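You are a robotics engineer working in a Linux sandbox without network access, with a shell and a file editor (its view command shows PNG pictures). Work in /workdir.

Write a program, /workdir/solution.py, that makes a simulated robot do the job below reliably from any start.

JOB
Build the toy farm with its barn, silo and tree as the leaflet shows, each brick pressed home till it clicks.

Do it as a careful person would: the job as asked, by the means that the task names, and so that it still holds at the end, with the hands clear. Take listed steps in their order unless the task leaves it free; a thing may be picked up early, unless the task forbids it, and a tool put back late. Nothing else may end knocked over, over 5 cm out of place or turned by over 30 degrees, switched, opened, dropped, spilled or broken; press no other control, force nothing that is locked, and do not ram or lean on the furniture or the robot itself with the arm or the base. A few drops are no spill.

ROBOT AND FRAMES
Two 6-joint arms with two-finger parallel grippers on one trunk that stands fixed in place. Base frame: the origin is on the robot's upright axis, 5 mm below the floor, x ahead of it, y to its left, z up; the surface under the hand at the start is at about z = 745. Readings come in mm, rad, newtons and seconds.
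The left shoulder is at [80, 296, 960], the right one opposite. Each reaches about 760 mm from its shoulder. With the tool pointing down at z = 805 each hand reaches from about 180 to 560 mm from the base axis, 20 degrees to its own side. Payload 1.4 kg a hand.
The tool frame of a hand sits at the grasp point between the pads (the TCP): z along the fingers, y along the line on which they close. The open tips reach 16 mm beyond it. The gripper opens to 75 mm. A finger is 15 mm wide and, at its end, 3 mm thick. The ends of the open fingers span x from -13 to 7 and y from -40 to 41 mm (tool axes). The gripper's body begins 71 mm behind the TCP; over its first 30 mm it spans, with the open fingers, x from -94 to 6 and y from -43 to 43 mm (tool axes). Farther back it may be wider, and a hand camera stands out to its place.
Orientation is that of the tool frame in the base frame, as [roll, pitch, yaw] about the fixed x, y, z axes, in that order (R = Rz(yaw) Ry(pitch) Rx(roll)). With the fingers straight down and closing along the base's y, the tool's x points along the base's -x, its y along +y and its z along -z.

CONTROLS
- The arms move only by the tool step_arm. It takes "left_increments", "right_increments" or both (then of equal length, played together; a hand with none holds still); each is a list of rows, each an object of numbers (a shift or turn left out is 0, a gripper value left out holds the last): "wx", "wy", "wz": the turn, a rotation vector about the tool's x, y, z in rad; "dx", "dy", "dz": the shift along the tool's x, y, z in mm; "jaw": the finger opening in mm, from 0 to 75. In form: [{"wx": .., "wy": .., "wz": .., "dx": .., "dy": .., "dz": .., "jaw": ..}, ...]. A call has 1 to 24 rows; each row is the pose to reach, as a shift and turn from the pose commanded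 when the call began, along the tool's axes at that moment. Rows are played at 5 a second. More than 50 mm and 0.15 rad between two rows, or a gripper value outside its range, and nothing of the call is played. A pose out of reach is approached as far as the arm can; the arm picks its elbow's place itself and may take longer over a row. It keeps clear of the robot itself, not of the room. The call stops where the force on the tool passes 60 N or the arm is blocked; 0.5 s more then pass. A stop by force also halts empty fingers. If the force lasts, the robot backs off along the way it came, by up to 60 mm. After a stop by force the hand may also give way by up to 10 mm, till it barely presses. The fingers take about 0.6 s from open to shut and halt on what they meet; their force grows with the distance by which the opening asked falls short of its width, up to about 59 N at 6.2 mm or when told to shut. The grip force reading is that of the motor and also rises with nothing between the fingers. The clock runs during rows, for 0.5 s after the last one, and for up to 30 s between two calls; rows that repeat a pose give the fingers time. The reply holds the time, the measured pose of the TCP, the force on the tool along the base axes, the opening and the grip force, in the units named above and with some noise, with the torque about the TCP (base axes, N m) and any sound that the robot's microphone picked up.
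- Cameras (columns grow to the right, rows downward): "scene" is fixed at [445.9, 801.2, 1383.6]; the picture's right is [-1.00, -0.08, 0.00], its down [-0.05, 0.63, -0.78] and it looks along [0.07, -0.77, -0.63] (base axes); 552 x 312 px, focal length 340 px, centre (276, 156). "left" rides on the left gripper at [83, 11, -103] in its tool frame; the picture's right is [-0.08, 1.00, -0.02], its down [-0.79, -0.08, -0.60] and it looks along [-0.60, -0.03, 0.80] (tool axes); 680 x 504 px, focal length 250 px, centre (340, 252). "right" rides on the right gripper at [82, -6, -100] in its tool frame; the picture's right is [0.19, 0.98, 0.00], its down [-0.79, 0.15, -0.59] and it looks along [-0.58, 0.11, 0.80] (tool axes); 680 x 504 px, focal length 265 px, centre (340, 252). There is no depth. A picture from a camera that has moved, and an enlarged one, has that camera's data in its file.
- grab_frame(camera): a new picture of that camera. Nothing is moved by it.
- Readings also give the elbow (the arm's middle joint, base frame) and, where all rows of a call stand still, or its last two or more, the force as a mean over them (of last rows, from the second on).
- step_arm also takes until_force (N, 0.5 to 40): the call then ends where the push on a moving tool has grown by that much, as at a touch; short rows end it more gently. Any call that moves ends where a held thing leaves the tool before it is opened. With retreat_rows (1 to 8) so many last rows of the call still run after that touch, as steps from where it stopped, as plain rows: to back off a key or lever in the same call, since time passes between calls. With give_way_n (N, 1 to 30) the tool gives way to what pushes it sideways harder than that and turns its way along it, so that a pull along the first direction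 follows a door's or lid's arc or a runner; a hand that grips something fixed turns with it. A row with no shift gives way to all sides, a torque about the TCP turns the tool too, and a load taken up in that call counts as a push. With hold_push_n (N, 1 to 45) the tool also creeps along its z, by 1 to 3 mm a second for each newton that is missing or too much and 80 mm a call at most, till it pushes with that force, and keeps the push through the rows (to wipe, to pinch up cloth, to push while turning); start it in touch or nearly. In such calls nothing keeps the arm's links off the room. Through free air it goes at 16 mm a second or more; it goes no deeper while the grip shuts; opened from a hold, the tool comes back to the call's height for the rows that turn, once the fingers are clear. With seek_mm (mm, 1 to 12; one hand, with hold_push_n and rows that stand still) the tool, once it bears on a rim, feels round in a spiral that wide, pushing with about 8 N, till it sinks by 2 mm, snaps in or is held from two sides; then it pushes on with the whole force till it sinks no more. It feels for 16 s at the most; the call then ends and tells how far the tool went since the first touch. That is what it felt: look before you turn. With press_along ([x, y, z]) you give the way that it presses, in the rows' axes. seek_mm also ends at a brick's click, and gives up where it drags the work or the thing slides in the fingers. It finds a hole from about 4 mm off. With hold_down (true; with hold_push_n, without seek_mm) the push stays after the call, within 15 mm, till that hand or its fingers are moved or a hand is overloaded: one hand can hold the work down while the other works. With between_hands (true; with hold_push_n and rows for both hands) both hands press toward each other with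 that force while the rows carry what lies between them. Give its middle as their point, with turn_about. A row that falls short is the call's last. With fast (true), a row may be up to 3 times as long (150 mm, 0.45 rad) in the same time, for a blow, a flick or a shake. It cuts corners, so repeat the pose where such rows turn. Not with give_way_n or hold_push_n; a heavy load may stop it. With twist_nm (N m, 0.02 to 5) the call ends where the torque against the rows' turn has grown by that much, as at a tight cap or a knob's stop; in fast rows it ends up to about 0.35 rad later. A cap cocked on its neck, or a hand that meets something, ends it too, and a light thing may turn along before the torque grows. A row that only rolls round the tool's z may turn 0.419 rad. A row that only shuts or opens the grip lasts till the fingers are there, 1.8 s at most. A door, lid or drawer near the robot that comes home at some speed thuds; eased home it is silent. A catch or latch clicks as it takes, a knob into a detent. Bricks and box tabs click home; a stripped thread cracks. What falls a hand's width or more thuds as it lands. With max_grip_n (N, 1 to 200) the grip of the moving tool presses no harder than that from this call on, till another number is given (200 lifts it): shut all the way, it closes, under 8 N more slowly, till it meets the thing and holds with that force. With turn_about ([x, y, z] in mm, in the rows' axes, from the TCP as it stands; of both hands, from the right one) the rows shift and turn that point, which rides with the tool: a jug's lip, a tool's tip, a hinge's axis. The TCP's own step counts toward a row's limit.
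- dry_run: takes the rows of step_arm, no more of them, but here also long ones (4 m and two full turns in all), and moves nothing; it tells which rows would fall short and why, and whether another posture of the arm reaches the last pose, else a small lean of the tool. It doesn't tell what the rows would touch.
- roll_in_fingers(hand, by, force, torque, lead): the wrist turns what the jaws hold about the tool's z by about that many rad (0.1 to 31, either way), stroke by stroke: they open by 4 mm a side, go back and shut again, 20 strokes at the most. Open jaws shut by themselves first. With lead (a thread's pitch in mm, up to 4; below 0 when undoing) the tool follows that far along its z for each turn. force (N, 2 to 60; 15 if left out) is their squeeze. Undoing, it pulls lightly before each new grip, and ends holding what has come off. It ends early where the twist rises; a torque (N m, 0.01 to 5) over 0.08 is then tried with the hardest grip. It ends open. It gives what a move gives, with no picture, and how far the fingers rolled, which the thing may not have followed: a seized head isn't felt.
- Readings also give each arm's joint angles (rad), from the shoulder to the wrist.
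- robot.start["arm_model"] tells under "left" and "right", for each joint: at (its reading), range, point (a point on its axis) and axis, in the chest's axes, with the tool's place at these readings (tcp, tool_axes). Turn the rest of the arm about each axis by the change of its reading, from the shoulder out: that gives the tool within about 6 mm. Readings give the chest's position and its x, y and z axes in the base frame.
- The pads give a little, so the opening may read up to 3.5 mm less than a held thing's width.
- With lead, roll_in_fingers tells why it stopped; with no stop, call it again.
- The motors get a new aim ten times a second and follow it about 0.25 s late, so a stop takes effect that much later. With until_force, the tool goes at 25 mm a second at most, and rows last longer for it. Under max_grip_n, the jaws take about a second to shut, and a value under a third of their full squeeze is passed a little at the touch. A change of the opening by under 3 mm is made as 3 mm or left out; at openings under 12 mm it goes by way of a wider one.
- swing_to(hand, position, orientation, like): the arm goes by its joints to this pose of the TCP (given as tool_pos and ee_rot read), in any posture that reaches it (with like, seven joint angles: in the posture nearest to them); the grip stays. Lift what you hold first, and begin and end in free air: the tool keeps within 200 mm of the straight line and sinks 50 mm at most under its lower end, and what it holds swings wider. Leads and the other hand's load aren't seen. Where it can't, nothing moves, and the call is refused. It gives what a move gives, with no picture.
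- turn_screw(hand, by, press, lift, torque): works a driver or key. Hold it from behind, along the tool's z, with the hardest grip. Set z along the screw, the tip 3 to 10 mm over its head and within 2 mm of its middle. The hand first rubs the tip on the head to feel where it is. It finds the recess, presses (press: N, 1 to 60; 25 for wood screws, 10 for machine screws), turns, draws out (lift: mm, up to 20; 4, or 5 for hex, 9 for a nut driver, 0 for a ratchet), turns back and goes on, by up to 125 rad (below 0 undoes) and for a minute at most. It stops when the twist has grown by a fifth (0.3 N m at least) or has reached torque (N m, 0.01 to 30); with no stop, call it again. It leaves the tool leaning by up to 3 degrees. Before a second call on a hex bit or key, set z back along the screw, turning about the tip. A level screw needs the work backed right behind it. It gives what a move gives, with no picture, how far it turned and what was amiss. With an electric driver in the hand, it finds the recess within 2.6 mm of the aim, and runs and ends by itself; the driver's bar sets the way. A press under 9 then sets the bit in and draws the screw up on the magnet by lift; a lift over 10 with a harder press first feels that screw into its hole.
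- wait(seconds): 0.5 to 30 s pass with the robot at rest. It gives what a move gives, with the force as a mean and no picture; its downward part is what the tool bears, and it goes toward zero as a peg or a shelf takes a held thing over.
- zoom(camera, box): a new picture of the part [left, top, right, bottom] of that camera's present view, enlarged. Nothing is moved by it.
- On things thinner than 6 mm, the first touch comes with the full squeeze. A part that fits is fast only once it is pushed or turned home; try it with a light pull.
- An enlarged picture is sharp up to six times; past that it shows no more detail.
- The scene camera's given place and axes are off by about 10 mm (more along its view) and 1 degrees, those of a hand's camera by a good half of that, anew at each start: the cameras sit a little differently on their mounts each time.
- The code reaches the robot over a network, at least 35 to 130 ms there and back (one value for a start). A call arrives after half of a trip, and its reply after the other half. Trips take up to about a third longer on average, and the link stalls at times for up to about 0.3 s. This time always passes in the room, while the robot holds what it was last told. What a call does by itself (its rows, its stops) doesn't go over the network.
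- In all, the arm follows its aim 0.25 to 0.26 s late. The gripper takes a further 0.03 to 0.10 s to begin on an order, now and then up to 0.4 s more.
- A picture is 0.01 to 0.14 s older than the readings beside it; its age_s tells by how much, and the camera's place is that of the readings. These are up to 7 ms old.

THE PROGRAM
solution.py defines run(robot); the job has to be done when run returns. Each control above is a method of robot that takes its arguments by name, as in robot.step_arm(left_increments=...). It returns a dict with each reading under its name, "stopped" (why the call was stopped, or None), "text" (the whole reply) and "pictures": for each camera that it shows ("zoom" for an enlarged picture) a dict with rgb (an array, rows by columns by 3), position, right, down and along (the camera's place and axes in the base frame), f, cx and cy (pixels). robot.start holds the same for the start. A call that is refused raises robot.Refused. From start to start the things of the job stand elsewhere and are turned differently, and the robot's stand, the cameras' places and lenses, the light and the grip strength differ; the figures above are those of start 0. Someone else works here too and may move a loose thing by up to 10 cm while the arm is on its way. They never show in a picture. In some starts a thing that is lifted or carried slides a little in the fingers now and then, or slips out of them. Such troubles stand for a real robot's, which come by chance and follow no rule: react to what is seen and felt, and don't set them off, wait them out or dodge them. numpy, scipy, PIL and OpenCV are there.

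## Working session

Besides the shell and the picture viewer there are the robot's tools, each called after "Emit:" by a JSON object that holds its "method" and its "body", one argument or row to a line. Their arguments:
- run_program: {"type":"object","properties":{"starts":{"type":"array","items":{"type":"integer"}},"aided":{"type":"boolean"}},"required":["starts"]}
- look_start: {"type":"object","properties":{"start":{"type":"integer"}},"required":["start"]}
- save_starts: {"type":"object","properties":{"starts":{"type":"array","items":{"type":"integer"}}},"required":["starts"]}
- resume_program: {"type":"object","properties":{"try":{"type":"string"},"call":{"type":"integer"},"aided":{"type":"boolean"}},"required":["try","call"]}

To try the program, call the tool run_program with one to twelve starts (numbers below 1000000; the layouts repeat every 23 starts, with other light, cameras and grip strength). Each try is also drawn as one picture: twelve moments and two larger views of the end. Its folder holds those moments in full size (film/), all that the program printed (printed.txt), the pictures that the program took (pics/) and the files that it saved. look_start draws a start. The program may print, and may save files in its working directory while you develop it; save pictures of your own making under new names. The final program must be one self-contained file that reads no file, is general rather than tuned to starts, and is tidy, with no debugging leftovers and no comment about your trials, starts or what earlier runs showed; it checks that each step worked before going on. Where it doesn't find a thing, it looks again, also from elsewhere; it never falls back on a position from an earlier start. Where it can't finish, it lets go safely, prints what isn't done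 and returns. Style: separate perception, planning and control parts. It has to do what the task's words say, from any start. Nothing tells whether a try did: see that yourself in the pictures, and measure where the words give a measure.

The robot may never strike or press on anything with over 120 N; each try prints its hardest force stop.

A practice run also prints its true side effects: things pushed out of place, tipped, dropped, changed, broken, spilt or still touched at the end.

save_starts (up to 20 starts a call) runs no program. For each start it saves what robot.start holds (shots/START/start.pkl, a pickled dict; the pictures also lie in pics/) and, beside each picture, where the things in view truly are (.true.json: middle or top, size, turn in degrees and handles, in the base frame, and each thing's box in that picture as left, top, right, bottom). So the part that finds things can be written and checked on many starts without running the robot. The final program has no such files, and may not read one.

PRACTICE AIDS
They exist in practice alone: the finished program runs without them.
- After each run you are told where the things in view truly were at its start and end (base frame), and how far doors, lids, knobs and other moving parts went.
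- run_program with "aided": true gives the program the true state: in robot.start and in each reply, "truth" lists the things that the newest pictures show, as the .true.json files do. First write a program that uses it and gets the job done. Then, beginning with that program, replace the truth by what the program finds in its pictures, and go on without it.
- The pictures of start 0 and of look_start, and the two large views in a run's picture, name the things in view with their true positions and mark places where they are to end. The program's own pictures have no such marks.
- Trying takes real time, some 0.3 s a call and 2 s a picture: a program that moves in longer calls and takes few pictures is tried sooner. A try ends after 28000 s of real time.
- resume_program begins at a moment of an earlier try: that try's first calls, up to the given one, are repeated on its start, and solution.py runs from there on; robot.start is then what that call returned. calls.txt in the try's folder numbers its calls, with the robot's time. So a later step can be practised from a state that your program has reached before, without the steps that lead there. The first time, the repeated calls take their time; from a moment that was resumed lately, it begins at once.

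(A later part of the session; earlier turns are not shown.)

```bash
cd /workdir && cat src/60_planning.py
```

```text
# ======================================================================================
# Planning
# ======================================================================================

LEAST_SPARE = 8.0
SHELF_FRONT = 150.0
TRUNK_ROOM = 300.0
EASY_FOLD = 2.42
GRASP_TILTS = np.array([8, 0, 16, -10, 24, 32, 39]) * DEG
STEEPEST_PRESS = 25 * DEG
HOVER = 42.0
SEAT_HOVER = 30.0
FINGER_ROOM = 18.0
RELEASE_ROOM = 8.0
EASY_REACH = 490.0
BETWEEN_ARMS = np.array([390.0, 0.0])
DRAG_HOVER = 25.0
STUD_GRIP = 3 * PITCH + 2 * STUD_RADIUS


@dataclass(eq=False)
class Grasp:
    """The grip frame in a piece's frame, the width between the fingers, and the piece's pose on a spot when put down."""
    grip: np.ndarray
    width: float
    tilt: float
    cost: float
    rest: np.ndarray

    def opening(self, room):
        return min(self.width + room, FULLY_OPEN)

    def fits(self, opening):
        return -3.5 < opening - self.width < 1.5

    @property
    def hover(self):
        """From how high above the grasp the camera sees the piece steeply enough."""
        return HOVER + max(0.0, self.tilt / DEG - 20) * 1.5

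    @property
    def grips_at_rest(self):
        """The grip frames that a spot has to allow: to put the piece down, and to roll it on if it is not upright yet."""
        grip = self.rest @ self.grip
        tilt = np.clip(np.arcsin(grip[0, 2]), -GRASP_TILTS[-2], GRASP_TILTS[-2])
        return [grip, hand_pose(UP * 12, 0, -tilt)][:1 + (lean_of(self.rest) > 60 * DEG)]


def grasps_of(shape):
    """All the ways to take an upright piece by two of its sides."""
    grasps = []
    turn = {"round": 15, "slope": 180}.get(shape.form, 90)
    depths = [(11.0, 0.0), (8.0, 1.0)] if shape.height > PLATE_HEIGHT else [(4.6, 0.0)]
    for heading, tilt, (depth, cost) in itertools.product(np.arange(0, 360, turn) * DEG, GRASP_TILTS, depths):
        width = 2 * shape.half[int(abs(np.cos(heading)) > 0.7)]
        if width > FULLY_OPEN - 10 or (shape is ROUND and cost):
            continue
        along = (depth / 2) * np.tan(tilt) * (tilt > 0) - depth / 6
        tip = direction(heading) * along + UP * (shape.height - depth + FINGER_FRONT * abs(np.sin(tilt)))
        tip[0] -= 2.0 * (shape is SLOPE)
        cost += ((tilt - GRASP_TILTS[0]) / (14 * DEG)) ** 2 + 1.5 * (width > 50)
        grasps.append(Grasp(hand_pose(tip, heading, tilt), width, tilt, cost, pose()))
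    return grasps


GRASPS = {shape: grasps_of(shape) for shape in set(SHAPES.values())}


def best_rest(arm, shape, grip, opening):
    """The most upright pose in which a hand can put a gripped piece on the table, and the cost of what is then left to do."""
    hand, options = hand_points(opening, arm.mount), []
    for tilt in np.arange(-90, 91, 3) * DEG:
        frame = hand_pose(np.zeros(3), 0, tilt)
        rest = frame @ inverse(grip)
        outline = apply(rest, shape.outline)
        foot = np.r_[outline.mean(0)[:2], outline[:, 2].min()]
        if (hand @ frame[2, :3] - 2 * hand_margins(hand)).min() > foot[2] - 1:
            # On this scale a box tips onto its next face at 45 and at 135 degrees.
            lean = np.arccos(unit(rest[2, :3] / np.r_[shape.half, shape.height / 2])[2]) / DEG
            options.append((10 * np.searchsorted((35, 125), lean) + lean / 10, shifted(rest, -foot)))
    return min(options, key=lambda option: option[0], default=(np.inf, None))


def righting_grasps(arm, piece):
    """Ways to take a piece however it lies, and to roll it toward upright about the line between the fingers."""
    shape, axes = piece.shape, piece.place[:3, :3].T
    outline, centre = apply(piece.place, shape.outline), apply(piece.place, UP * shape.top / 2)
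    core = apply(piece.place, [-5, 0, 6]) if shape is SLOPE else piece.middle
    closings = list(zip(axes, [*2 * shape.half, shape.top]))
    if shape is ROUND:
        level = unit(np.cross(axes[2], UP + 0.01))
        closings[:2] = [(rotation(axes[2] * spin) @ level, 2 * shape.radius) for spin in np.arange(0, 180, 30) * DEG]
    grasps = []
    for (axis, width), sense in itertools.product(closings, (1, -1)):
        if abs(axis[2]) > 0.6 or width > FULLY_OPEN - 10:
            continue
        up = unit(UP - axis * axis[2])
        frame = pose(np.stack([np.cross(sense * axis, up), sense * axis, up], 1), core + axis * (axis @ (centre - core)))
        low = apply(inverse(frame), outline).min(0)
        for tilt, (ahead, depth) in itertools.product(ROLL_TILTS, ((0, 6), (0, 1), (-0.55, 6), (0.55, 6))):
            tip = np.array([ahead * low[0] + depth * np.sin(tilt), 0, -depth * np.cos(tilt)])
            tip[2] = max(tip[2], low[2] + 1.8 + FINGER_FRONT * abs(np.sin(tilt)))
            grip = inverse(piece.place) @ frame @ hand_pose(tip, 0, tilt)
            if (shape.height == PLATE_HEIGHT if ahead else depth > 1 or shape is not ROUND):
                cost, rest = best_rest(arm, shape, grip, width + FINGER_ROOM)
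                grasps.append(Grasp(grip, width, tilt, cost + 2 * tilt ** 2 + 6 * abs(axis[2]) + abs(ahead) + 2 / depth, rest))
    return [grasp for grasp in grasps if np.isfinite(grasp.cost)]


def reach_cost(arm, grips, lift=0.0):
    """How awkward grip frames are for an arm, also when lifted; infinite where it can't or shouldn't go."""
    cost = 0.0
    for frames in (grips, raised(grips, lift))[:1 + bool(np.any(lift))]:
        angles, spare = arm.calibration.reach(frames)
        tips, camera = frames[..., :2, 3], (frames @ arm.mount)[..., :2, 3]
        cramped = np.maximum((angles[..., 2] - EASY_FOLD) / 0.04, (TRUNK_ROOM - np.minimum(norm(tips), norm(camera) + 70)) / 25)
        strain = (20 / spare.clip(1)) ** 2 + cramped.clip(0) ** 2
        cost = np.maximum(cost, np.where((spare < LEAST_SPARE) | (camera[..., 0] < SHELF_FRONT), np.inf, strain))
    return cost + 0.15 * angles[..., 5] ** 2


def hand_margins(points):
    """The room to keep around points of the grip frame; their places are less sure the farther they are from the tips."""
    return 0.7 + 0.04 * norm(points[:, [0, 2]])


def hand_clearance(scene, arm, grips, opening, load=None, ignore=()):
    """The room that the hand, with the outline of its load, has in the tightest of some grip frames."""
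    points = hand_points(opening, arm.mount)
    points = points if load is None else np.vstack([points, load])
    margins = np.tile(hand_margins(points), len(grips))
    points = np.vstack([apply(grip, points) for grip in grips])
    if (points[:, 2] - 2 * margins).min() < scene.table - 5:
        return -1.0
    return scene.clearance(points, margins, ignore)


def crowding_cost(scene, arm, grip, openings, ignore=()):
    """How tight it is for the hand to come straight down to a grip frame; infinite if it would touch."""
    grips = [raised(grip, height) for height in (0, 6, 14, 28)]
    room = min(hand_clearance(scene, arm, grips, opening, ignore=ignore) for opening in openings)
    return 4 / (room + 1) + mishap_cost(scene, grip) if room > 0 else np.inf


def mishap_cost(scene, grip):
    """Makes a new try differ from those that failed."""
    gaps = [pose_gap(grip, mishap) for mishap in scene.mishaps]
    return sum(3 * np.exp(-(norm(gap[:2]) / 40) ** 2 - (norm(gap[3:]) / (25 * DEG)) ** 2) for gap in gaps)


def sight_cost(scene, arm, shape, place, grasp):
    """How much of a grasped piece the farm hides from the hand's camera."""
    eye = (place @ grasp.grip @ arm.mount)[:3, 3]
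    share = scene.behind_farm(apply(raised(place, STUD_HEIGHT), shape.skin * [0.9, 0.9, 1]), eye, studs=False).mean()
    return 8 * share ** 2 / (1.01 - share)


def route(scene, arm, goal, opening):
    """Joint angles that take the hand to a grip frame: up, across no higher than needed, and down."""
    load = arm.load and apply(arm.load.in_hand, arm.load.piece.shape.skin)
    start, end = arm.angles, arm.calibration.angles(goal)
    count = int(max(np.abs(end - start).max() / 0.1, norm(goal[:3, 3] - arm.grip[:3, 3]) / 32)) + 2
    shares = np.linspace(0, 1, count + 1)
    shares = 0.6 * shares + 0.2 * (1 - np.cos(np.pi * shares))
    across = arm.calibration.grip(start + shares[:, None] * (end - start))
    heights = across[[0, -1], 2, 3]
    for level in heights.max() + np.array([0, 12, 25, 45, 70, 100, 140]):
        across[:, 2, 3] = level
        up, down = (np.linspace(0, height - level, int(np.ceil((level - height) / 25)) + 1) for height in heights)
        grips = [raised(across[0], z) for z in up[-2::-1]] + list(across[1:]) + [raised(across[-1], z) for z in down[1:]]
        path = arm.calibration.angles(np.array(grips))
        ends = arm.calibration.angles(across)
        swept = arm.calibration.grip(np.linspace(ends[:-1], ends[1:], 3, endpoint=False).reshape(-1, 6))
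        if hand_clearance(scene, arm, swept, opening, load) > min(9, norm(goal[:2, 3] - arm.grip[:2, 3]) / 10):
            break
    return path


def vantage(scene, arm, point, height, turn=0.0, tilt=10 * DEG):
    """A grip frame from which the camera sees a point clear of the fingers, as like the one asked for as can be."""
    away = point - arm.linkage.foot
    options = sorted(itertools.product(np.arange(-90, 91, 15) * DEG, np.arange(-20, 46, 5) * DEG),
                     key=lambda option: abs(option[0] - turn) + 2 * abs(option[1] - tilt))
    for turn, tilt in options:
        heading = np.arctan2(away[1], away[0]) + turn
        grip = hand_pose(point + height * (UP - direction(heading) * np.tan(tilt + 16 * DEG)), heading, tilt)
        grip = grip @ pose(None, -arm.mount[:3, 3])
        if np.isfinite(reach_cost(arm, grip)) and hand_clearance(scene, arm, [grip], FULLY_OPEN) > 10:
            return grip
    return None


def seats_of(step):
    """A step's seat, in each turn that leaves the piece looking the same."""
    return [step.seat @ flat_pose(0, 0, 0, yaw) for yaw in np.arange(0, 6.2, step.shape.period)]


def seatings(scene, arms, step):
    """For each arm and grasp that can press the step's piece home: the cost, and the seat in the plate's frame."""
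    best = {}
    for arm, seat in itertools.product(arms, seats_of(step)):
        for grasp in GRASPS[step.shape]:
            grip = scene.base @ seat @ grasp.grip
            cost = 2 * reach_cost(arm, grip, SEAT_HOVER) + grasp.cost
            if grasp.tilt < STEEPEST_PRESS and cost < best.get((arm, grasp), [np.inf])[0]:
                cost += crowding_cost(scene, arm, grip, (grasp.width, grasp.opening(RELEASE_ROOM)))
                cost += sight_cost(scene, arm, step.shape, scene.base @ seat, grasp)
                if cost < best.get((arm, grasp), [np.inf])[0]:
                    best[arm, grasp] = cost, seat
    return best


def press_points(shape):
    """Where the fingertips can press on a piece: its middle first."""
    if shape is SLOPE:
        return np.array([[-5.5, y, shape.top] for y in (0, -PITCH, PITCH)])
    length = np.eye(3)[shape.half.argmax()] * max(shape.half.max() - PITCH, PITCH / 2)
    return UP * shape.top + np.outer((0, -1, 1), length)


def plan_press(scene, arms, point):
    """An arm and a grip frame, in the plate's frame, that set the shut fingertips on a point of the farm, or None."""
    if scene.farm.distance(point + UP[None] * 3)[0] < 0:
        return None
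    plans = []
    for arm, heading, tilt in itertools.product(arms, np.arange(4) * np.pi / 2, GRASP_TILTS):
        grip = hand_pose(point, heading, tilt) @ pose(None, -pressing_edge(tilt))
        hover = raised(scene.base @ grip, STUD_HEIGHT)
        cost = reach_cost(arm, hover, SEAT_HOVER) + 10 * abs(tilt)
        cost += crowding_cost(scene, arm, hover, [0])
        if np.isfinite(cost):
            plans.append((cost, (arm, grip, pressing_edge(tilt))))
    return min(plans, key=lambda plan: plan[0])[1] if plans else None


def pressing_edge(tilt):
    """The point of the fingertips that bears on a level face."""
    return np.array([FINGER_FRONT * np.sign(tilt), 0, 0])


def takings(scene, arms, piece):
    """The cost of each arm and grasp that can take a piece where it lies."""
    costs = {}
    for arm in arms:
        grasps = righting_grasps(arm, piece) if piece.stray else GRASPS[piece.shape]
        grips = piece.place @ np.reshape([grasp.grip for grasp in grasps], (-1, 4, 4))
        reaches = reach_cost(arm, grips, np.array([[grasp.hover] for grasp in grasps])) if grasps else []
        for grasp, grip, cost in zip(grasps, grips, reaches):
            if np.isfinite(cost):
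                cost += crowding_cost(scene, arm, grip, [grasp.opening(FINGER_ROOM)], [piece])
            if np.isfinite(cost):
                costs[arm, grasp] = cost + sight_cost(scene, arm, piece.shape, piece.place, grasp)
    return costs


def costs_of(seats):
    return {key: cost for key, (cost, _) in seats.items()}


def plan_fetch(scene, arms, seats, pieces):
    """The best way to take one of the pieces straight to its seat: piece, arm, grasp and seat, or None."""
    plans = []
    for piece in pieces:
        for (arm, grasp), cost in takings(scene, arms, piece).items():
            if (arm, grasp) in seats:
                seat_cost, seat = seats[arm, grasp]
                plans.append((cost + seat_cost + norm(piece.middle - scene.base[:3, 3]) / 300, (piece, arm, grasp, seat)))
    return min(plans, key=lambda plan: plan[0])[1] if plans else None


def free_spots(scene, piece, keep_clear):
    """Places on the table where a piece can be put down, and the room around each."""
    low, high = scene.ground.min(0), scene.ground.max(0)
    spots = np.mgrid[low[0]:high[0]:18, low[1]:high[1]:18].reshape(2, -1).T
    room = -inside_by(keep_clear, spots) - 8
    for other in scene.pieces:
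        if other is not piece:
            room = np.minimum(room, norm(spots - other.middle[:2]) - other.shape.radius)
    room -= piece.shape.radius
    usable = (room > 8) & (inside_by(scene.ground, spots) > piece.shape.radius)
    return spots[usable], room[usable]


def plan_ferry(scene, piece, takes, onward, keep_clear):
    """One of the ways to take a piece, and where to put it for one of the onward ones: arm, grasp and place, or None.

    Failing that, the place is one that is easy to reach and near the middle between the arms.
    """
    takes = {key: cost + key[1].cost for key, cost in takes.items()}
    spots, room = free_spots(scene, piece, keep_clear)
    if not takes or not len(spots):
        return None
    yaws = np.arange(0, 2 * np.pi, np.pi / 6)
    places = np.array([pose(rotation(UP * yaw), np.c_[spots, np.full(len(spots), scene.table)]) for yaw in yaws])

    def costs_at_places(options):
        chosen = varied(options)
        return chosen, np.array([options[arm, grasp] + sum(reach_cost(arm, places @ grip, grasp.hover) for grip in grasp.grips_at_rest)
                                 for arm, grasp in chosen])

    choices, put = costs_at_places(takes)
    detour = 30 + norm(spots - BETWEEN_ARMS) / 20 + 100 * (norm(spots - piece.middle[:2]) < 40)
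    again = np.minimum(costs_at_places(onward)[1].min(0), detour) if onward else 0
    total = put + again + 40 / room + norm(spots - piece.middle[:2]) / 200
    least, plan = np.inf, None
    for index in np.argsort(total, axis=None)[:1500]:
        if total.flat[index] + 0.5 >= least:
            break
        choice, *where = np.unravel_index(index, total.shape)
        (arm, grasp), place = choices[choice], places[tuple(where)]
        cost = total.flat[index] + sight_cost(scene, arm, piece.shape, place @ grasp.rest, grasp)
        cost += sum(crowding_cost(scene, arm, place @ grip, [grasp.opening(FINGER_ROOM)], [piece]) for grip in grasp.grips_at_rest)
        if cost < least:
            least, plan = cost, (arm, grasp, place @ grasp.rest)
    SHOW('  ferry cost', least)  #DBG
    return plan


def varied(options, most=24):
    """The cheapest options and an even choice of the others."""
    ranked = sorted(options, key=options.get)
    return ranked[:most // 2] + ranked[most // 2::max(1, len(ranked) * 2 // most)]


def plan_drag(scene, arms, piece):
    """A way to draw a piece nearer under the shut fingers: the arm and its first and last grip frame, or None."""
    plans = []
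    for arm in arms:
        away = (piece.middle - arm.linkage.foot) * [1, 1, 0]
        bearing = np.arctan2(away[1], away[0])
        outline = apply(piece.place, piece.shape.outline)
        tip = outline[outline[:, 2] > outline[:, 2].max() - 2].mean(0) + 4 * unit(away)
        wanted = np.clip(norm(away) - EASY_REACH, 40, 200)
        for tilt, roll in itertools.product(np.arange(20, 66, 5) * DEG, np.array([-100, -70, 70, 100]) * DEG):
            first = hand_pose(tip + 2 * UP, bearing, tilt) @ flat_pose(0, 0, 0, roll)
            cost = reach_cost(arm, first, DRAG_HOVER) + 3 * tilt
            if np.isfinite(cost):
                plans += [(cost + abs(swerve) * 3 + (1 - share) * 8, arm, first, direction(bearing + swerve) * -wanted * share)
                          for swerve in np.arange(-60, 61, 15) * DEG for share in (1, 0.7, 0.4)]
    for _, arm, first, shift in sorted(plans, key=lambda plan: plan[0]):
        shifts = np.linspace(0, shift, int(norm(shift) / 10) + 2)
        trail = (apply(piece.place, piece.shape.skin) + shifts[2:, None]).reshape(-1, 3)
        if inside_by(scene.ground, piece.middle + shift) > 0 and scene.clearance(trail, np.full(len(trail), 6), [piece]) > 0:
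            if hand_clearance(scene, arm, shifted(first, shifts), 0, ignore=[piece]) > 0:
                return arm, first, shifted(first, shift)
    return None


def plan_base_grip(scene, arms, shift):
    """An arm and a grip frame, in the plate's frame, that hold the plate by its studs all through a shift."""
    plans = []
    for arm, heading, tilt in itertools.product(arms, np.arange(4) * np.pi / 2, GRASP_TILTS):
        for ahead, aside in itertools.product((-2.5, -1.5, -0.5, 0.5, 1.5), (-2, -1, 0, 1, 2)):
            point = (direction(heading) * ahead + direction(heading + np.pi / 2) * aside) * PITCH
            tip = point + direction(heading) * np.clip(8 * tilt, -3, 3) + UP * FINGER_FRONT * abs(np.sin(tilt))
            grip = hand_pose(tip + UP * BASE.height, heading, tilt)
            ends = shifted(scene.base @ grip, np.array([0 * shift, shift]))
            plans.append((reach_cost(arm, ends, HOVER).max() + norm(point) / 20 + 3 * abs(tilt), arm, grip))
    for cost, arm, grip in sorted(plans, key=lambda plan: plan[0]):
        grips = shifted(scene.base @ grip, np.linspace(0, shift, 12))
        if np.isfinite(cost) and hand_clearance(scene, arm, grips, STUD_GRIP + 4, ignore=[BASE]) > 0:
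            return arm, grip
    return None


def plan_base_shift(scene, arms):
    """The shift of the base plate, as small as will do, after which the arms reach every seat with ease."""
    shifts = np.mgrid[-240:241:12, -240:241:12, :1].reshape(3, -1).T
    corners = apply(scene.base, BASE.corners)
    shifts = shifts[inside_by(scene.ground, corners + shifts[:, None]).min(1) > -5]
    bases = shifted(scene.base, shifts)[:, None]
    cost = norm(shifts) / 120 + 1.0 * (norm(shifts) > 0)
    worst = np.zeros(len(shifts))
    for step in scene.to_build:
        grips = np.array([seat @ grasp.grip for seat in seats_of(step)[:1] for grasp in GRASPS[step.shape]
                          if grasp.cost < 0.5 and abs(grasp.grip[1, 1]) > (0.8 if step.shape is ROUND else 0.99)])
        easiest = np.min([reach_cost(arm, raised(bases @ grips, SEAT_HOVER)).min(1) for arm in arms], 0)
        worst = np.maximum(worst, easiest.clip(0, 50))
    cost += 2 * worst
    for index in np.argsort(cost)[:200]:
        cost[index] += 0.5 * len(pieces_in_way(scene, shifts[index])) - 100
    SHOW('base shift', shifts[cost.argmin()], 'worst', worst[cost.argmin()], 'unmoved', worst[norm(shifts) == 0])  #DBG
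    return shifts[cost.argmin()]


def swept_by_base(scene, shift):
    corners = apply(scene.base, BASE.corners)
    return np.vstack([corners, corners + shift])


def pieces_in_way(scene, shift):
    if not norm(shift):
        return []
    swept = swept_by_base(scene, shift)
    return [piece for piece in scene.pieces if inside_by(swept, apply(piece.place, piece.shape.skin)).max() > -12]


def away_from_neighbours(scene, step):
    """A level unit vector in the plate's frame that leads away from pieces right beside the seat, or zero."""
    beside = [step.seat[:3, 3] - other.seat[:3, 3] for other in scene.built]
    return unit(sum((gap * [1, 0, 0] for gap in beside if abs(gap[2]) < 1 and norm(gap) < 2.2 * PITCH), np.zeros(3)))
```

```bash
cd /workdir && head -c 29000 src/70_job.py
```

```text
# ======================================================================================
# The job: moving about and looking
# ======================================================================================

SURVEY_BOXES = [(155, 0, 525, 274), (0, 0, 370, 274), (310, 0, 680, 274)]
# Spots that the left hand's camera is pointed at, in rounds; the right one takes their mirror images.
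SURVEY_SPOTS = [[(300, 250), (460, 300), (650, 250)], [(620, 450), (420, 520), (260, 480)], [(320, 40), (600, 40)]]
BASE_SPOTS = [(460, 0), (600, 0), (460, 200), (460, -200), (330, 0)]


def disc(point, radius):
    return point + radius * direction(np.arange(8) * np.pi / 4)


class Scout:
    """Takes the hands from place to place, one at a time, and keeps the scene up to date with their cameras."""

    def __init__(self, arms, scene):
        self.arms, self.scene, self.parked = arms, scene, set()

    def park(self, arm):
        if arm not in self.parked:
            side = np.sign(arm.linkage.foot[1])
            rest = hand_pose([290, side * 460, self.scene.table + 170], side * 0.6)
            arm.follow(route(self.scene, arm, rest, FULLY_OPEN), FULLY_OPEN)
            self.parked.add(arm)

    def go(self, arm, grip, opening=None):
        """Takes a hand to a grip frame, once the other arm is out of the way."""
        for other in self.arms:
            if other is not arm:
                self.park(other)
        self.parked.discard(arm)
        arm.follow(route(self.scene, arm, grip, max(arm.opening, opening or 0)), opening)

    def go_to_see(self, arm, point, height, turn=0.0, tilt=10 * DEG):
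        grip = vantage(self.scene, arm, np.array([*point[:2], self.scene.table]), height, turn, tilt)
        if grip is not None:
            self.go(arm, grip, None if arm.load else FULLY_OPEN)
        return grip is not None

    def nearest_arm(self, point):
        """The arm to look at a point with: the one that holds a piece, or else the nearer one."""
        return min(self.arms, key=lambda arm: (not arm.load, norm(point - arm.linkage.foot)))

    def find_base(self, arm):
        scene = self.scene
        spots = [] if scene.base is None else [scene.base[:2, 3]]
        for turn, spot in itertools.product((0, 0.8), spots + BASE_SPOTS):
            if self.go_to_see(arm, spot, 270, turn) and any(scene.sight_base(arm, arm.look(box=box)) for box in SURVEY_BOXES):
                return
        raise Setback("the base plate was not found")

    def view_base(self, arm, height, turn=0.0, tilt=10 * DEG):
        """A close view in which the whole farm was found, or None."""
        scene = self.scene
        if self.go_to_see(arm, scene.base[:3, 3], height, turn, tilt):
            view = arm.look(apply(scene.base, list(itertools.product(*zip(scene.farm.low, scene.farm.high)))))
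            if scene.sight_base(arm, view):
                return view
        return None

    def calibrate(self):
        """Learns the arms' errors from views of the base plate, and over again if it was moved meanwhile."""
        for arm in self.arms:
            spot = arm.linkage.foot * [0, 0.5, 0] + [430, 0, 0]
            if not any(self.go_to_see(arm, spot, 270, turn) and arm.find_mount() for turn in (0, 0.6, -0.6)):
                print(f"The {arm.side} camera does not show the fingers clearly; going by its given place.")
        for _ in range(3):
            self.scene.surveyor.start_afresh()
            for arm in self.arms[::-1]:
                self.find_base(arm)
                for height, turn, tilt in ((190, -60, 0), (200, 0, 30), (190, 60, 10), (180, 0, 0)):
                    if not self.view_base(arm, height, turn * DEG, tilt * DEG):
                        self.find_base(arm)
            if self.view_base(self.arms[1], 200) and not self.scene.surveyor.surprised:
                return
            SHOW('CALIBRATE AGAIN')  #DBG

    def examine(self, arm, view, for_strays):
        """Notes the pieces in a view, and looks closer at each patch that has the colour of one that is still missing."""
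        scene = self.scene
        scene.sight_pieces(view)
        for kind in scene.missing() * for_strays:
            for point in scene.leads(view, kind):
                if kind in scene.missing():
                    SHOW('  lead', kind, point)  #DBG
                    scene.sight_stray(arm.look(disc(point, 25 + 1.5 * SHAPES[kind].radius)), kind, point)

    def survey(self, turn=0.0, height=290, for_strays=False):
        """Looks over the table until no piece is missing."""
        for number, spots in enumerate(SURVEY_SPOTS):
            for arm, (x, y) in itertools.product(self.arms[::1 if number % 2 else -1], spots):
                spot = x, y * np.sign(arm.linkage.foot[1])
                if self.scene.missing() and self.go_to_see(arm, spot, height, turn, 5 * DEG):
                    for box in SURVEY_BOXES:
                        self.examine(arm, arm.look(box=box), for_strays)

    def inspect(self, point, radius=100, turn=0.0, for_strays=False):
        arm = self.nearest_arm(point)
        if self.go_to_see(arm, point, 90 + radius, turn) or self.go_to_see(arm, point, 290, turn):
            self.examine(arm, arm.look(disc(point, radius)), for_strays)

    def take_stock(self, wanted):
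        """Makes the known pieces agree with what the design still needs, as far as looking can."""
        scene = self.scene
        if not len(scene.ground):
            self.survey()
            scene.mark_ground()
        for kind in SHAPES:
            for piece in scene.stock(kind)[0]:
                if scene.stock(kind)[1] > 0 and piece in scene.pieces and not piece.confirmed:
                    SHOW('SURPLUS', piece.kind, piece.middle)  #DBG
                    self.inspect(piece.middle)
            for piece in scene.stock(kind)[0]:
                piece.confirmed = scene.stock(kind)[1] > 0
        spots, scene.lost_at = scene.lost_at, []
        for (radius, turn), spot in itertools.product(((150, 0), (110, 1.2), (110, -1.2)), spots):
            if scene.missing():
                SHOW('SEARCH', scene.missing(), spot)  #DBG
                self.inspect(spot, radius, turn, for_strays=True)
        for turn, height in ((0, 290), (0.9, 250), (-0.9, 250)):
            if looks(wanted) in scene.missing():
                self.survey(turn, height, for_strays=True)
        if looks(wanted) in scene.missing():
            raise Defeat(f"a {wanted} is missing")


# ======================================================================================
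# The job: handling the pieces
# ======================================================================================

PRESS_FORCES = (12, 18, 24, 30, 38, 46)
TIPS = np.zeros(3)
# Heights above its seat at which a piece is seen to be home, and to ride on the studs' rims.
HOME, ON_RIMS = 1.2, 3.3


def studs_entered(shape, off):
    """Whether a piece that rests at this pose in its seat's frame has the studs in it."""
    height = off[2, 3] + 0.8 * max(norm(off[:2, 3]) - 0.45, 0)
    if lean_of(off) > 3 * DEG:
        height += lean_of(off) * shape.radius + 0.6
    return height < STUD_HEIGHT - 0.3


class Handler:
    """The things that a hand does with a piece or with the base plate. Each raises a Setback if it fails."""

    def __init__(self, scene, scout, ear):
        self.scene, self.scout, self.ear = scene, scout, ear
        self.press_again = False

    @property
    def all_home(self):
        return not self.press_again and not self.ear.open_joints

    def approach(self, arm, piece, grasp):
        """Goes to above a piece and makes sure that it still lies as planned, with room for the fingers."""
        scene, planned, opening = self.scene, piece.place, grasp.opening(FINGER_ROOM)
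        self.scout.go(arm, raised(planned @ grasp.grip, grasp.hover), opening)
        view = arm.look(disc(piece.middle, piece.shape.radius + 45))
        scene.sight_pieces(view)
        if piece in scene.pieces:
            scene.sight_piece(arm, view, piece)
        gap = pose_gap(planned, piece.place)
        turn = wrap(gap[5], piece.shape.period)
        piece.place = piece.place @ flat_pose(0, 0, 0, turn - gap[5])
        SHOW('  approach', piece in scene.pieces, gap[:3], turn / DEG)  #DBG
        if piece not in scene.pieces or norm(gap[:2]) > 10 or abs(turn) > 8 * DEG:
            raise Setback(f"the {piece.kind} is not where it was")
        if hand_clearance(scene, arm, [piece.place @ grasp.grip], opening, ignore=[piece]) < -2:
            raise Setback(f"there is no room to take the {piece.kind}")

    def pick(self, arm, piece, grasp):
        shape = piece.shape
        SHOW('PICK', piece.kind, arm.side, piece.middle, 'tilt', grasp.tilt / DEG, 'width', grasp.width)  #DBG
        self.approach(arm, piece, grasp)
        arm.settle(raised(piece.place @ grasp.grip, 22), 4, 5, 2)
        arm.move(raised(piece.place @ grasp.grip, 1.5 if shape.height > PLATE_HEIGHT else 3))
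        if not self.scene.sight_piece(arm, arm.look(apply(piece.place, shape.outline)), piece):
            raise Setback(f"the {piece.kind} is not between the fingers")
        arm.settle(piece.place @ grasp.grip, 1.8, 1.5 if shape.height > PLATE_HEIGHT else 0.8)
        arm.ease(0)
        SHOW('  gripped', arm.opening, TW(inverse(arm.grip) @ piece.place @ grasp.grip))  #DBG
        if not grasp.fits(arm.opening):
            self.scene.forget(piece)
            self.let_go(arm, grasp.opening(FINGER_ROOM))
            raise Setback(f"the fingers did not close squarely on the {piece.kind}")
        self.scene.pieces.remove(piece)
        arm.load = Load(piece, grasp, between_pads(shape, inverse(arm.grip) @ piece.place))
        arm.move(raised(arm.grip, 15))

    def check_load(self, arm, also=np.empty((0, 3))):
        """A view of the held piece and of some other points, or None if the piece is not seen to sit well in the fingers."""
        piece = arm.load.piece
        if arm.empty:
            raise Setback(f"the {piece.kind} has slipped out of the fingers")
        view = arm.take_picture(arm.frame_around(np.vstack([apply(arm.carried, piece.shape.outline), also])))
        return view if arm.load.grasp.fits(arm.opening) and self.scene.sight_load(arm, view) else None

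    def let_go(self, arm, opening):
        arm.ease()
        arm.ease(opening)
        arm.load = None

    def put_down(self, arm, place):
        """Sets the held piece on the table. Unless it is known to stand there, it has to be looked for again."""
        scene, load, piece = self.scene, arm.load, arm.load.piece
        SHOW('PUT', load.piece.kind, place[:3, 3], 'lean', lean_of(place) / DEG)  #DBG
        self.scout.go(arm, raised(place @ inverse(load.in_hand), 15 + piece.stray * piece.shape.radius / 2))
        sure = self.check_load(arm)
        grip = place @ inverse(load.in_hand)
        if hand_clearance(scene, arm, [grip], load.grasp.width) < 0:
            sure, grip = False, raised(place @ load.grasp.grip, 2)
        arm.push([raised(grip, height) for height in (14, 8, 3, 0, -1, -1)], [0, 0, 0, 1, 2, 2], load.in_hand[:3, 3])
        SHOW('  put z', arm.carried[2, 3] - place[2, 3], 'lean', lean_of(arm.carried) / DEG, bool(sure))  #DBG
        if sure and arm.carried[2, 3] > place[2, 3] + 5:
            raise Setback(f"something lies where the {piece.kind} was to go")
        piece.place = flat_pose(*arm.carried[:2, 3], scene.table, yaw_of(arm.carried))
        self.let_go(arm, load.grasp.opening(FINGER_ROOM) if sure else FULLY_OPEN)
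        scene.pieces.append(piece)
        if piece.stray or not sure:
            scene.forget(piece)
        arm.move(raised(arm.grip, 30))

    def drag(self, arm, piece, first, last):
        """Draws a piece across the table under the shut fingers."""
        SHOW('DRAG', piece.kind, arm.side, piece.middle, last[:3, 3] - first[:3, 3], first[:3, 2])  #DBG
        self.scout.go(arm, raised(first, DRAG_HOVER), 0)
        arm.push([raised(first, height) for height in (14, 7, 2, -2, -3)], [0, 0, 0, 2, 3], TIPS)
        SHOW('  drag contact', TW(pose_gap(first, arm.grip)), arm.force)  #DBG
        shift = last[:3, 3] - first[:3, 3]
        grips = shifted(raised(first, -3), np.linspace(0, shift, int(norm(shift) / 10) + 2))
        arm.push(grips, [3] * len(grips), TIPS)
        SHOW('  drag end', TW(pose_gap(last, arm.grip)), arm.force)  #DBG
        self.scene.lost_at.append(piece.middle)
        piece.place = shifted(piece.place, (arm.grip[:3, 3] - first[:3, 3]) * [1, 1, 0])
        arm.ease()
        arm.move(raised(arm.grip, DRAG_HOVER))
        self.scout.inspect(piece.middle)

    def shift_base(self, arm, grip, shift):
        """Slides the base plate over the table, holding it by its studs."""
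        scene = self.scene
        planned = scene.base
        SHOW('SHIFT BASE', arm.side, shift, TW(grip))  #DBG
        self.scout.go(arm, raised(planned @ grip, 20), STUD_GRIP + 4)
        if not scene.sight_base(arm, arm.look(disc((planned @ grip)[:3, 3], 70))) or not about_same(planned, scene.base):
            raise BaseMoved()
        arm.settle(raised(scene.base @ grip, 6), 1.0, 1.5)
        arm.push([scene.base @ grip] * 2, [1, 2], TIPS)
        SHOW('  base contact', TW(pose_gap(scene.base @ grip, arm.grip)))  #DBG
        arm.set_fingers(0)
        start = arm.grip
        grips = shifted(start, np.linspace(0, shift, int(norm(shift) / 10) + 2))
        try:
            arm.push([*grips, grips[-1]], [1] * (len(grips) + 1), TIPS)
        finally:
            SHOW('  base end', arm.opening, TW(pose_gap(grips[-1], arm.grip)))  #DBG
            self.let_go(arm, STUD_GRIP + 4)
            scene.surveyor.plate_may_have_moved((arm.grip - start)[:3, 3] * [1, 1, 0])
            scene.base = scene.surveyor.base
        arm.move(raised(arm.grip, HOVER))
        self.scout.find_base(arm)
        SHOW('  base left', TW(pose_gap(scene.base, shifted(planned, shift))))  #DBG

    def sight_seat(self, arm, seat, learn=False):
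        """Looks at the held piece and the plate together, and gives the piece's pose in its seat's frame."""
        scene = self.scene
        before = scene.base
        view = self.check_load(arm, disc(apply(before, seat[:3, 3] * [0.75, 0.75, 0]), 58))
        if not view:
            raise Setback(f"the {arm.load.piece.kind} has slipped in the fingers")
        if not scene.sight_base(arm, view, learn, before) or not about_same(before, scene.base):
            raise BaseMoved()
        return inverse(scene.base @ seat) @ arm.carried

    def grip_over(self, arm, seat, height, aside=0.0):
        return self.scene.base @ shifted(seat, UP * height + aside) @ inverse(arm.load.in_hand)

    def set_on_studs(self, arm, seat, aside, nudge):
        """Lines the piece up just over its studs, lowers it, and gives its pose in its seat's frame."""
        scene, load = self.scene, arm.load
        arm.settle(self.grip_over(arm, seat, 7.5, 1.5 * aside), 2.0, 1.8)
        for within in (0.3, 0.4, 0.5, 0.6):
            off = self.sight_seat(arm, seat)
            SHOW('  aligned', np.round(TW(off), 2).tolist())  #DBG
            gap, foot = off[2, 3] - STUD_HEIGHT, load.in_hand[:3, 3]
            if studs_entered(load.piece.shape, raised(off, 0.3)):
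                break
            if lean_of(off) > 2.5 * DEG or gap > 9:
                arm.settle(self.grip_over(arm, seat, 8, 2.5 * aside), 1.5, 1.8)
                continue
            if gap < 1:
                arm.hop(2.5 - gap)
                gap = 2.5
            leeway = aside * max(0.0, gap * arm.slant(foot) @ scene.base[:3, :3] @ aside)
            if arm.line_up(self.grip_over(arm, seat, STUD_HEIGHT, leeway + nudge), foot, load.piece.shape.radius, within):
                break
        load.on_studs, self.ear.clicked = True, False
        self.ear.count(1)
        scene.surveyor.plate_may_have_moved()
        arm.land(self.grip_over(arm, seat, STUD_HEIGHT, nudge), foot, 7)
        off = self.sight_seat(arm, seat)
        SHOW('  touch', load.piece.kind, np.round(TW(off), 2).tolist(), arm.force)  #DBG
        return off

    def press_held(self, arm, seat, height, insist):
        """Presses the piece down harder and harder, keeping it square. Tells whether it has gone past the studs' rims."""
        for force in PRESS_FORCES:
            if height < HOME and (self.ear.clicked or force > 30):
                break
            square = pose(self.grip_over(arm, seat, 0), arm.grip[:3, 3])
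            arm.push([square] * 2, [force - 2, force], arm.load.in_hand[:3, 3])
            if self.ear.clicked or force >= 30:
                height = self.sight_seat(arm, seat)[2, 3]
                SHOW('  press' if self.ear.clicked else '  pressed so far', force, np.round(TW(inverse(self.scene.base @ seat) @ arm.carried), 2).tolist(), arm.force)  #DBG
                if force >= 30 and height > ON_RIMS and not insist:
                    return False
        self.press_again = height > HOME
        return True

    def attach(self, arm, seat):
        """Carries the held piece to its seat, presses it onto the studs and lets go."""
        load = arm.load
        aside, nudge = away_from_neighbours(self.scene, load.step), np.zeros(3)
        SHOW('PLACE', load.step, arm.side, aside)  #DBG
        load.tries += 1
        self.scout.go(arm, self.grip_over(arm, seat, SEAT_HOVER if norm(aside) else 18, 4 * aside))
        self.sight_seat(arm, seat, learn=True)
        SHOW('  hover', TW(inverse(self.scene.base @ seat) @ arm.carried))  #DBG
        if norm(aside):
            arm.settle(self.grip_over(arm, seat, 26, 4 * aside), 2.5, 3)
            arm.move(self.grip_over(arm, seat, 8, 4 * aside))
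        for count in range(5):
            off = self.set_on_studs(arm, seat, aside, nudge)
            if (studs_entered(load.piece.shape, off) or not self.ear.open_joints) and self.press_held(arm, seat, off[2, 3], count > 2):
                return self.leave_on_studs(arm)
            SHOW('  missed')  #DBG
            load.on_studs, nudge = False, -0.35 * unit(seat[:3, :2] @ off[:2, 3])
            self.ear.count(-1)
            arm.ease()
            arm.hop(2.5)
        raise Setback(f"the {load.step} does not go onto its studs")

    def leave_on_studs(self, arm):
        scene, load = self.scene, arm.load
        before = arm.grip  #DBG
        arm.release(load.grasp.opening(RELEASE_ROOM), load.in_hand[:3, 3])
        SHOW('  released', TW(pose_gap(before, arm.grip)), arm.opening)  #DBG
        if arm.opening < load.grasp.width + 2:
            arm.set_fingers(load.grasp.opening(RELEASE_ROOM))
        arm.load, scene.last_piece = None, load.piece
        scene.set_built(scene.built + [load.step])
        self.press_again |= load.step in TOP_PIECES
        arm.move(raised(arm.grip, 35))

    def sight_built(self, arm, step):
        """The pose of a piece of the farm in its seat's frame, or None if it is not seen there."""
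        scene = self.scene
        view = arm.look(np.vstack([apply(scene.base @ step.seat, step.shape.outline),
                                   disc(apply(scene.base, step.seat[:3, 3] * [0.75, 0.75, 0]), 58)]))
        before = scene.base
        if not scene.sight_base(arm, view, False, before) or not about_same(before, scene.base):
            raise BaseMoved()
        fit = scene.fit_built(view, step)
        SHOW('  last built', fit.outline, fit.studs, np.round(TW(inverse(scene.base @ step.seat) @ fit.place), 2).tolist())  #DBG
        return inverse(scene.base @ step.seat) @ fit.place if fit.score > 0.4 else None

    def press_at(self, arm, top, edge):
        """Presses with an edge of the shut fingertips in a grip frame: firmly, and harder while a click is still owed."""
        arm.ease(0)
        arm.settle(raised(top, 5), 1.5, 2)
        self.scene.surveyor.plate_may_have_moved()
        arm.land(top, edge, 7)
        for force in PRESS_FORCES:
            if force < 30 or self.ear.open_joints:
                arm.push([pose(top, arm.grip[:3, 3])] * 2, [force - 2, force], edge)
                SHOW('  tip press', force, arm.force, TW(pose_gap(top, arm.grip)))  #DBG
        arm.ease()
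        arm.move(raised(arm.grip, 24))

    def press_with_fingertips(self, step):
        """Presses a piece of the farm home, with all that lies under it, if its top can be got at.

        A click between two calls goes unheard, so a piece that sits flush and bears the hardest press is home too.
        """
        scene, ear, off = self.scene, self.ear, None
        for point, flush in zip(apply(step.seat, press_points(step.shape)), (0.4, 0.7, 1.0)):
            plan = plan_press(scene, self.scout.arms, point)
            if not plan:
                continue
            arm, grip, edge = plan
            SHOW('TIP PRESS', step, arm.side, point, lean_of(grip) / DEG, 'open', ear.open_joints)  #DBG
            self.scout.go(arm, raised(scene.base @ grip, 24), 40)
            off = self.sight_built(arm, step)
            if step is scene.built[-1] and ear.open_joints and (off is None or norm(off[:2, 3]) > 2.5):
                scene.unbuild_last(off)
                ear.count(-1)
                self.press_again = False
                raise Setback(f"the {step} is not on its studs")
            off = pose() if off is None else off
            ear.count(off[2, 3] > 1.5 * HOME and not ear.open_joints)
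            self.press_at(arm, raised(scene.base @ grip, max(off[2, 3], 0)), edge)
            if off[2, 3] < flush and not ear.clicked:
                ear.note("click")
            if not ear.open_joints or off[2, 3] < flush:
                return
        if off is not None:
            raise Setback(f"the {step} did not click")

    def press_home(self):
        """Presses on the top pieces, the newest first, till all that was loose has clicked."""
        for step in self.scene.built[::-1]:
            self.press_with_fingertips(step)
            if not self.ear.open_joints:
                break
        self.ear.open_joints, self.press_again = 0, False


# ======================================================================================
# The job: what to do next
# ======================================================================================


class Builder:
    """Works through the design, and finds back to a safe state after each setback."""

    def __init__(self, robot):
        ear = Ear()
        self.arms = [Arm(robot, side, ear) for side in ("left", "right")]
        self.scene = Scene([arm.calibration for arm in self.arms])
        self.scout = Scout(self.arms, self.scene)
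        self.handler = Handler(self.scene, self.scout, ear)
        self.site = None

    def bring_nearer(self, pieces, onward, keep_clear):
        """Moves one of the pieces to where it is of more use: in the hand if it can be taken, else by dragging."""
        scene = self.scene
        pieces = sorted(pieces, key=lambda piece: norm(piece.middle - self.scout.nearest_arm(piece.middle).linkage.foot))
        for piece in pieces:
            plan = plan_ferry(scene, piece, takings(scene, self.arms, piece), onward, keep_clear)
            if plan:
                arm, grasp, place = plan
                self.handler.pick(arm, piece, grasp)
                return self.handler.put_down(arm, place)
        for piece in pieces:
            self.scout.inspect(piece.middle)
            plan = piece in scene.pieces and plan_drag(scene, self.arms, piece)
            if plan:
                return self.handler.drag(plan[0], piece, *plan[1:])
        raise Setback(f"the {pieces[0].kind} cannot be reached")

    def prepare_site(self):
        """Does the next thing toward a base plate on which the arms reach every seat."""
        scene = self.scene
        shift = plan_base_shift(scene, self.arms)
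        plan = norm(shift) and plan_base_grip(scene, self.arms, shift)
        if pieces_in_way(scene, shift):
            self.bring_nearer(pieces_in_way(scene, shift), {}, swept_by_base(scene, shift))
        elif plan:
            self.handler.shift_base(*plan, shift)
        else:
            self.site = scene.base

    def deliver(self, arm, step):
        """Attaches the held piece if that can be done, or else puts it down."""
        scene, load = self.scene, arm.load
        seats = seatings(scene, self.arms, step) if load.step is step else {}
        if (arm, load.grasp) in seats and load.tries < 2:
            return self.handler.attach(arm, seats[arm, load.grasp][1])
        load.piece.place = arm.carried
        plan = plan_ferry(scene, load.piece, {(arm, load.grasp): 0}, costs_of(seats), swept_by_base(scene, 0))
        if not plan:
            raise Setback(f"there is no room to put the {load.piece.kind} down")
        return self.handler.put_down(arm, plan[2])

    def advance(self, step):
        """Does the next thing that a step needs."""
        scene = self.scene
        for arm in self.arms:
            if arm.load:
                return self.deliver(arm, step)
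        if not self.handler.all_home:
            return self.handler.press_home()
        self.scout.take_stock(step.kind)
        strays = [piece for piece in scene.pieces if piece.stray]
        if strays:
            return self.bring_nearer(strays, {}, swept_by_base(scene, 0))
        if self.site is None or not about_same(self.site, scene.base):
            return self.prepare_site()
        seats = seatings(scene, self.arms, step)
        if not seats:
            self.site = None
            raise Setback(f"no hand can get at the seat of the {step}")
        plan = plan_fetch(scene, self.arms, seats, scene.candidates(step.kind))
        if not plan:
            return self.bring_nearer(scene.candidates(step.kind), costs_of(seats), swept_by_base(scene, 0))
        piece, arm, grasp, seat = plan
        self.handler.pick(arm, piece, grasp)
        arm.load.step = step
        return self.handler.attach(arm, seat)

    def recover(self, setback):
        """Gets the hands into free air, and looks at what the setback may have changed."""
        scene = self.scene
        for arm in self.arms:
            if arm in self.scout.parked:
                continue
            scene.mishaps.append(arm.grip)
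            if arm.load and arm.load.on_studs:
                self.handler.leave_on_studs(arm)
            elif arm.load and arm.empty:
                SHOW('DROPPED', arm.load.piece.kind, arm.carried[:3, 3] - UP * scene.table, inverse(scene.base) @ arm.carried[:, 3])  #DBG
                scene.lost_at.append(np.r_[arm.carried[:2, 3], scene.table])
                arm.load = None
            arm.ease()
            arm.move(raised(arm.grip, HOVER))
            if isinstance(setback, BaseMoved):
                self.scout.find_base(arm)
            elif arm.load:
                self.scout.inspect(np.r_[arm.carried[:2, 3], scene.table])

    def persist(self, action, done, patience):
        """Repeats an action until something is done, recovering from setbacks on the way."""
        trouble = None
        for _ in range(patience):
            CHECK(self)  #DBG
            try:
                if trouble:
                    self.recover(trouble)
                    trouble = None
                if not done():
                    action()
            except Setback as setback:
                SHOW('SETBACK', setback)  #DBG
                print(f"Setback: {setback}.")
                trouble = setback
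            if done() and not trouble:
                return
        raise Defeat(trouble or "there was no headway")

    def build(self):
        scene = self.scene
        self.persist(self.scout.calibrate, lambda: scene.base is not None, 4)
        for step in DESIGN:
            self.persist(lambda: self.advance(step), lambda: step in scene.built and self.handler.all_home, 16)
            scene.mishaps.clear()

    def finish(self):
        for arm in self.arms:
            self.scout.park(arm)


def run(robot):
    builder = Builder(robot)
    try:
        builder.build()
    except Defeat as defeat:
        print(f"Giving up: {defeat}.")
    builder.finish()
    print("Not done:", ", ".join(map(str, builder.scene.to_build)))
```

```bash
cd /workdir && tail -c +29001 src/70_job.py; cat dev/tail.py dev/build.py
```

```text
# ---- development wrapper ----
import pickle as _pickle, traceback as _tb, time as _time
_LOG = []
_STATE = dict(call=0, clock=0.0)
_TRACE = open('trace.txt', 'w')
np.set_printoptions(suppress=True, linewidth=220, precision=1)
def DBG(tag, **data):
    if 'pic' in data:
        data['pic'] = {k: v for k, v in data['pic'].items() if k != 'rgb'}; data['truth'] = _STATE.pop('truth', None)
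    _LOG.append(dict(tag=tag, call=_STATE['call'], clock=_STATE['clock'], **data))
def SHOW(*a):
    a = [round(float(x), 2) if isinstance(x, (float, np.floating)) else x for x in a]
    print(f"[{_STATE['call']} {_STATE['clock']:.0f}s]", *a, file=_TRACE, flush=True)
def TW(T):
    t = pose_twist(T) if np.ndim(T) == 2 else np.array(T)
    return np.r_[t[:3], t[3:] / DEG]
def _shared():
    d = {f'shape{k}': v for k, v in dict(SHAPES, base=BASE).items()}
    d.update({f'step{i}': v for i, v in enumerate(DESIGN)})
    d.update({f'grasp{k}{i}': g for k, v in SHAPES.items() for i, g in enumerate(GRASPS[v])})
    d.update({f'class{k}': v for k, v in globals().items() if isinstance(v, type) and v.__module__ == Arm.__module__})
    return d
class _Pick(_pickle.Pickler):
    def persistent_id(s, o): return 'robot' if isinstance(o, _Proxy) else s.ids.get(id(o))
class _Unpick(_pickle.Unpickler):
    def persistent_load(s, k): return s.things[k]
def CHECK(builder, **more):
    with open(f"state_{_STATE['call']}.pkl", 'wb') as f:
        p = _Pick(f); p.ids = {id(v): k for k, v in _shared().items()}; p.dump(dict(builder=builder, call=_STATE['call'], **more))
def RESUME(robot):
    import io, base64, zlib
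    u = _Unpick(io.BytesIO(zlib.decompress(base64.b64decode(_SAVED)))); u.things = dict(_shared(), robot=robot)
    d = u.load(); _STATE['call'] = d['call']
    return d
class _Proxy:
    def __init__(s, r): s._r = r; s.start = r.start; s.Refused = r.Refused
    def __getattr__(s, name):
        def call(**kw):
            r = getattr(s._r, name)(**kw)
            _STATE['call'] += 1; _STATE['clock'] = r.get('clock', _STATE['clock'])
            if r.get('truth'): _STATE['truth'] = r['truth']
            extra = [l for l in r['text'].split('\n') if not l.startswith(('left_', 'right_', 'clock', 'chest', 'left joints', 'right joints', 'stops so'))]
            if extra and not r.get('pictures'): SHOW('  TEXT', name, extra)
            return r
        return call
_print = print
def print(*a, **k):
    if k or not str(a[0]).startswith('Setback'): _print(*[x if k else str(x)[:130] for x in a], **k)
_run = run
def run(robot):
    t = _time.time()
    try: _run(_Proxy(robot))
    except Exception:
        SHOW(_tb.format_exc()); _print('CRASH', _tb.format_exc()[-300:])
    finally:
        SHOW('real', _time.time() - t, 'cpu', _time.process_time())
        _pickle.dump(_LOG, open('log.pkl', 'wb'))
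"""build.py [final | exp/file.py | runs/x/state_N.pkl ...]: concatenates src/ into solution.py"""
import glob,sys,base64,zlib
src=''.join(open(f).read() for f in sorted(glob.glob('/workdir/src/*.py')))
if sys.argv[1:]==['final']:
    src=''.join(l for l in src.splitlines(True) if not l.rstrip().endswith('#DBG')).rstrip()+'\n'
else:
    for f in sys.argv[1:]: src+=('_SAVED=%r\n'%base64.b64encode(zlib.compress(open(f,'rb').read()))) if f.endswith('.pkl') else open(f).read()
    src+=open('/workdir/dev/tail.py').read()
compile(src,'solution.py','exec'); open('/workdir/solution.py','w').write(src); print(len(src.splitlines()),'lines')
```

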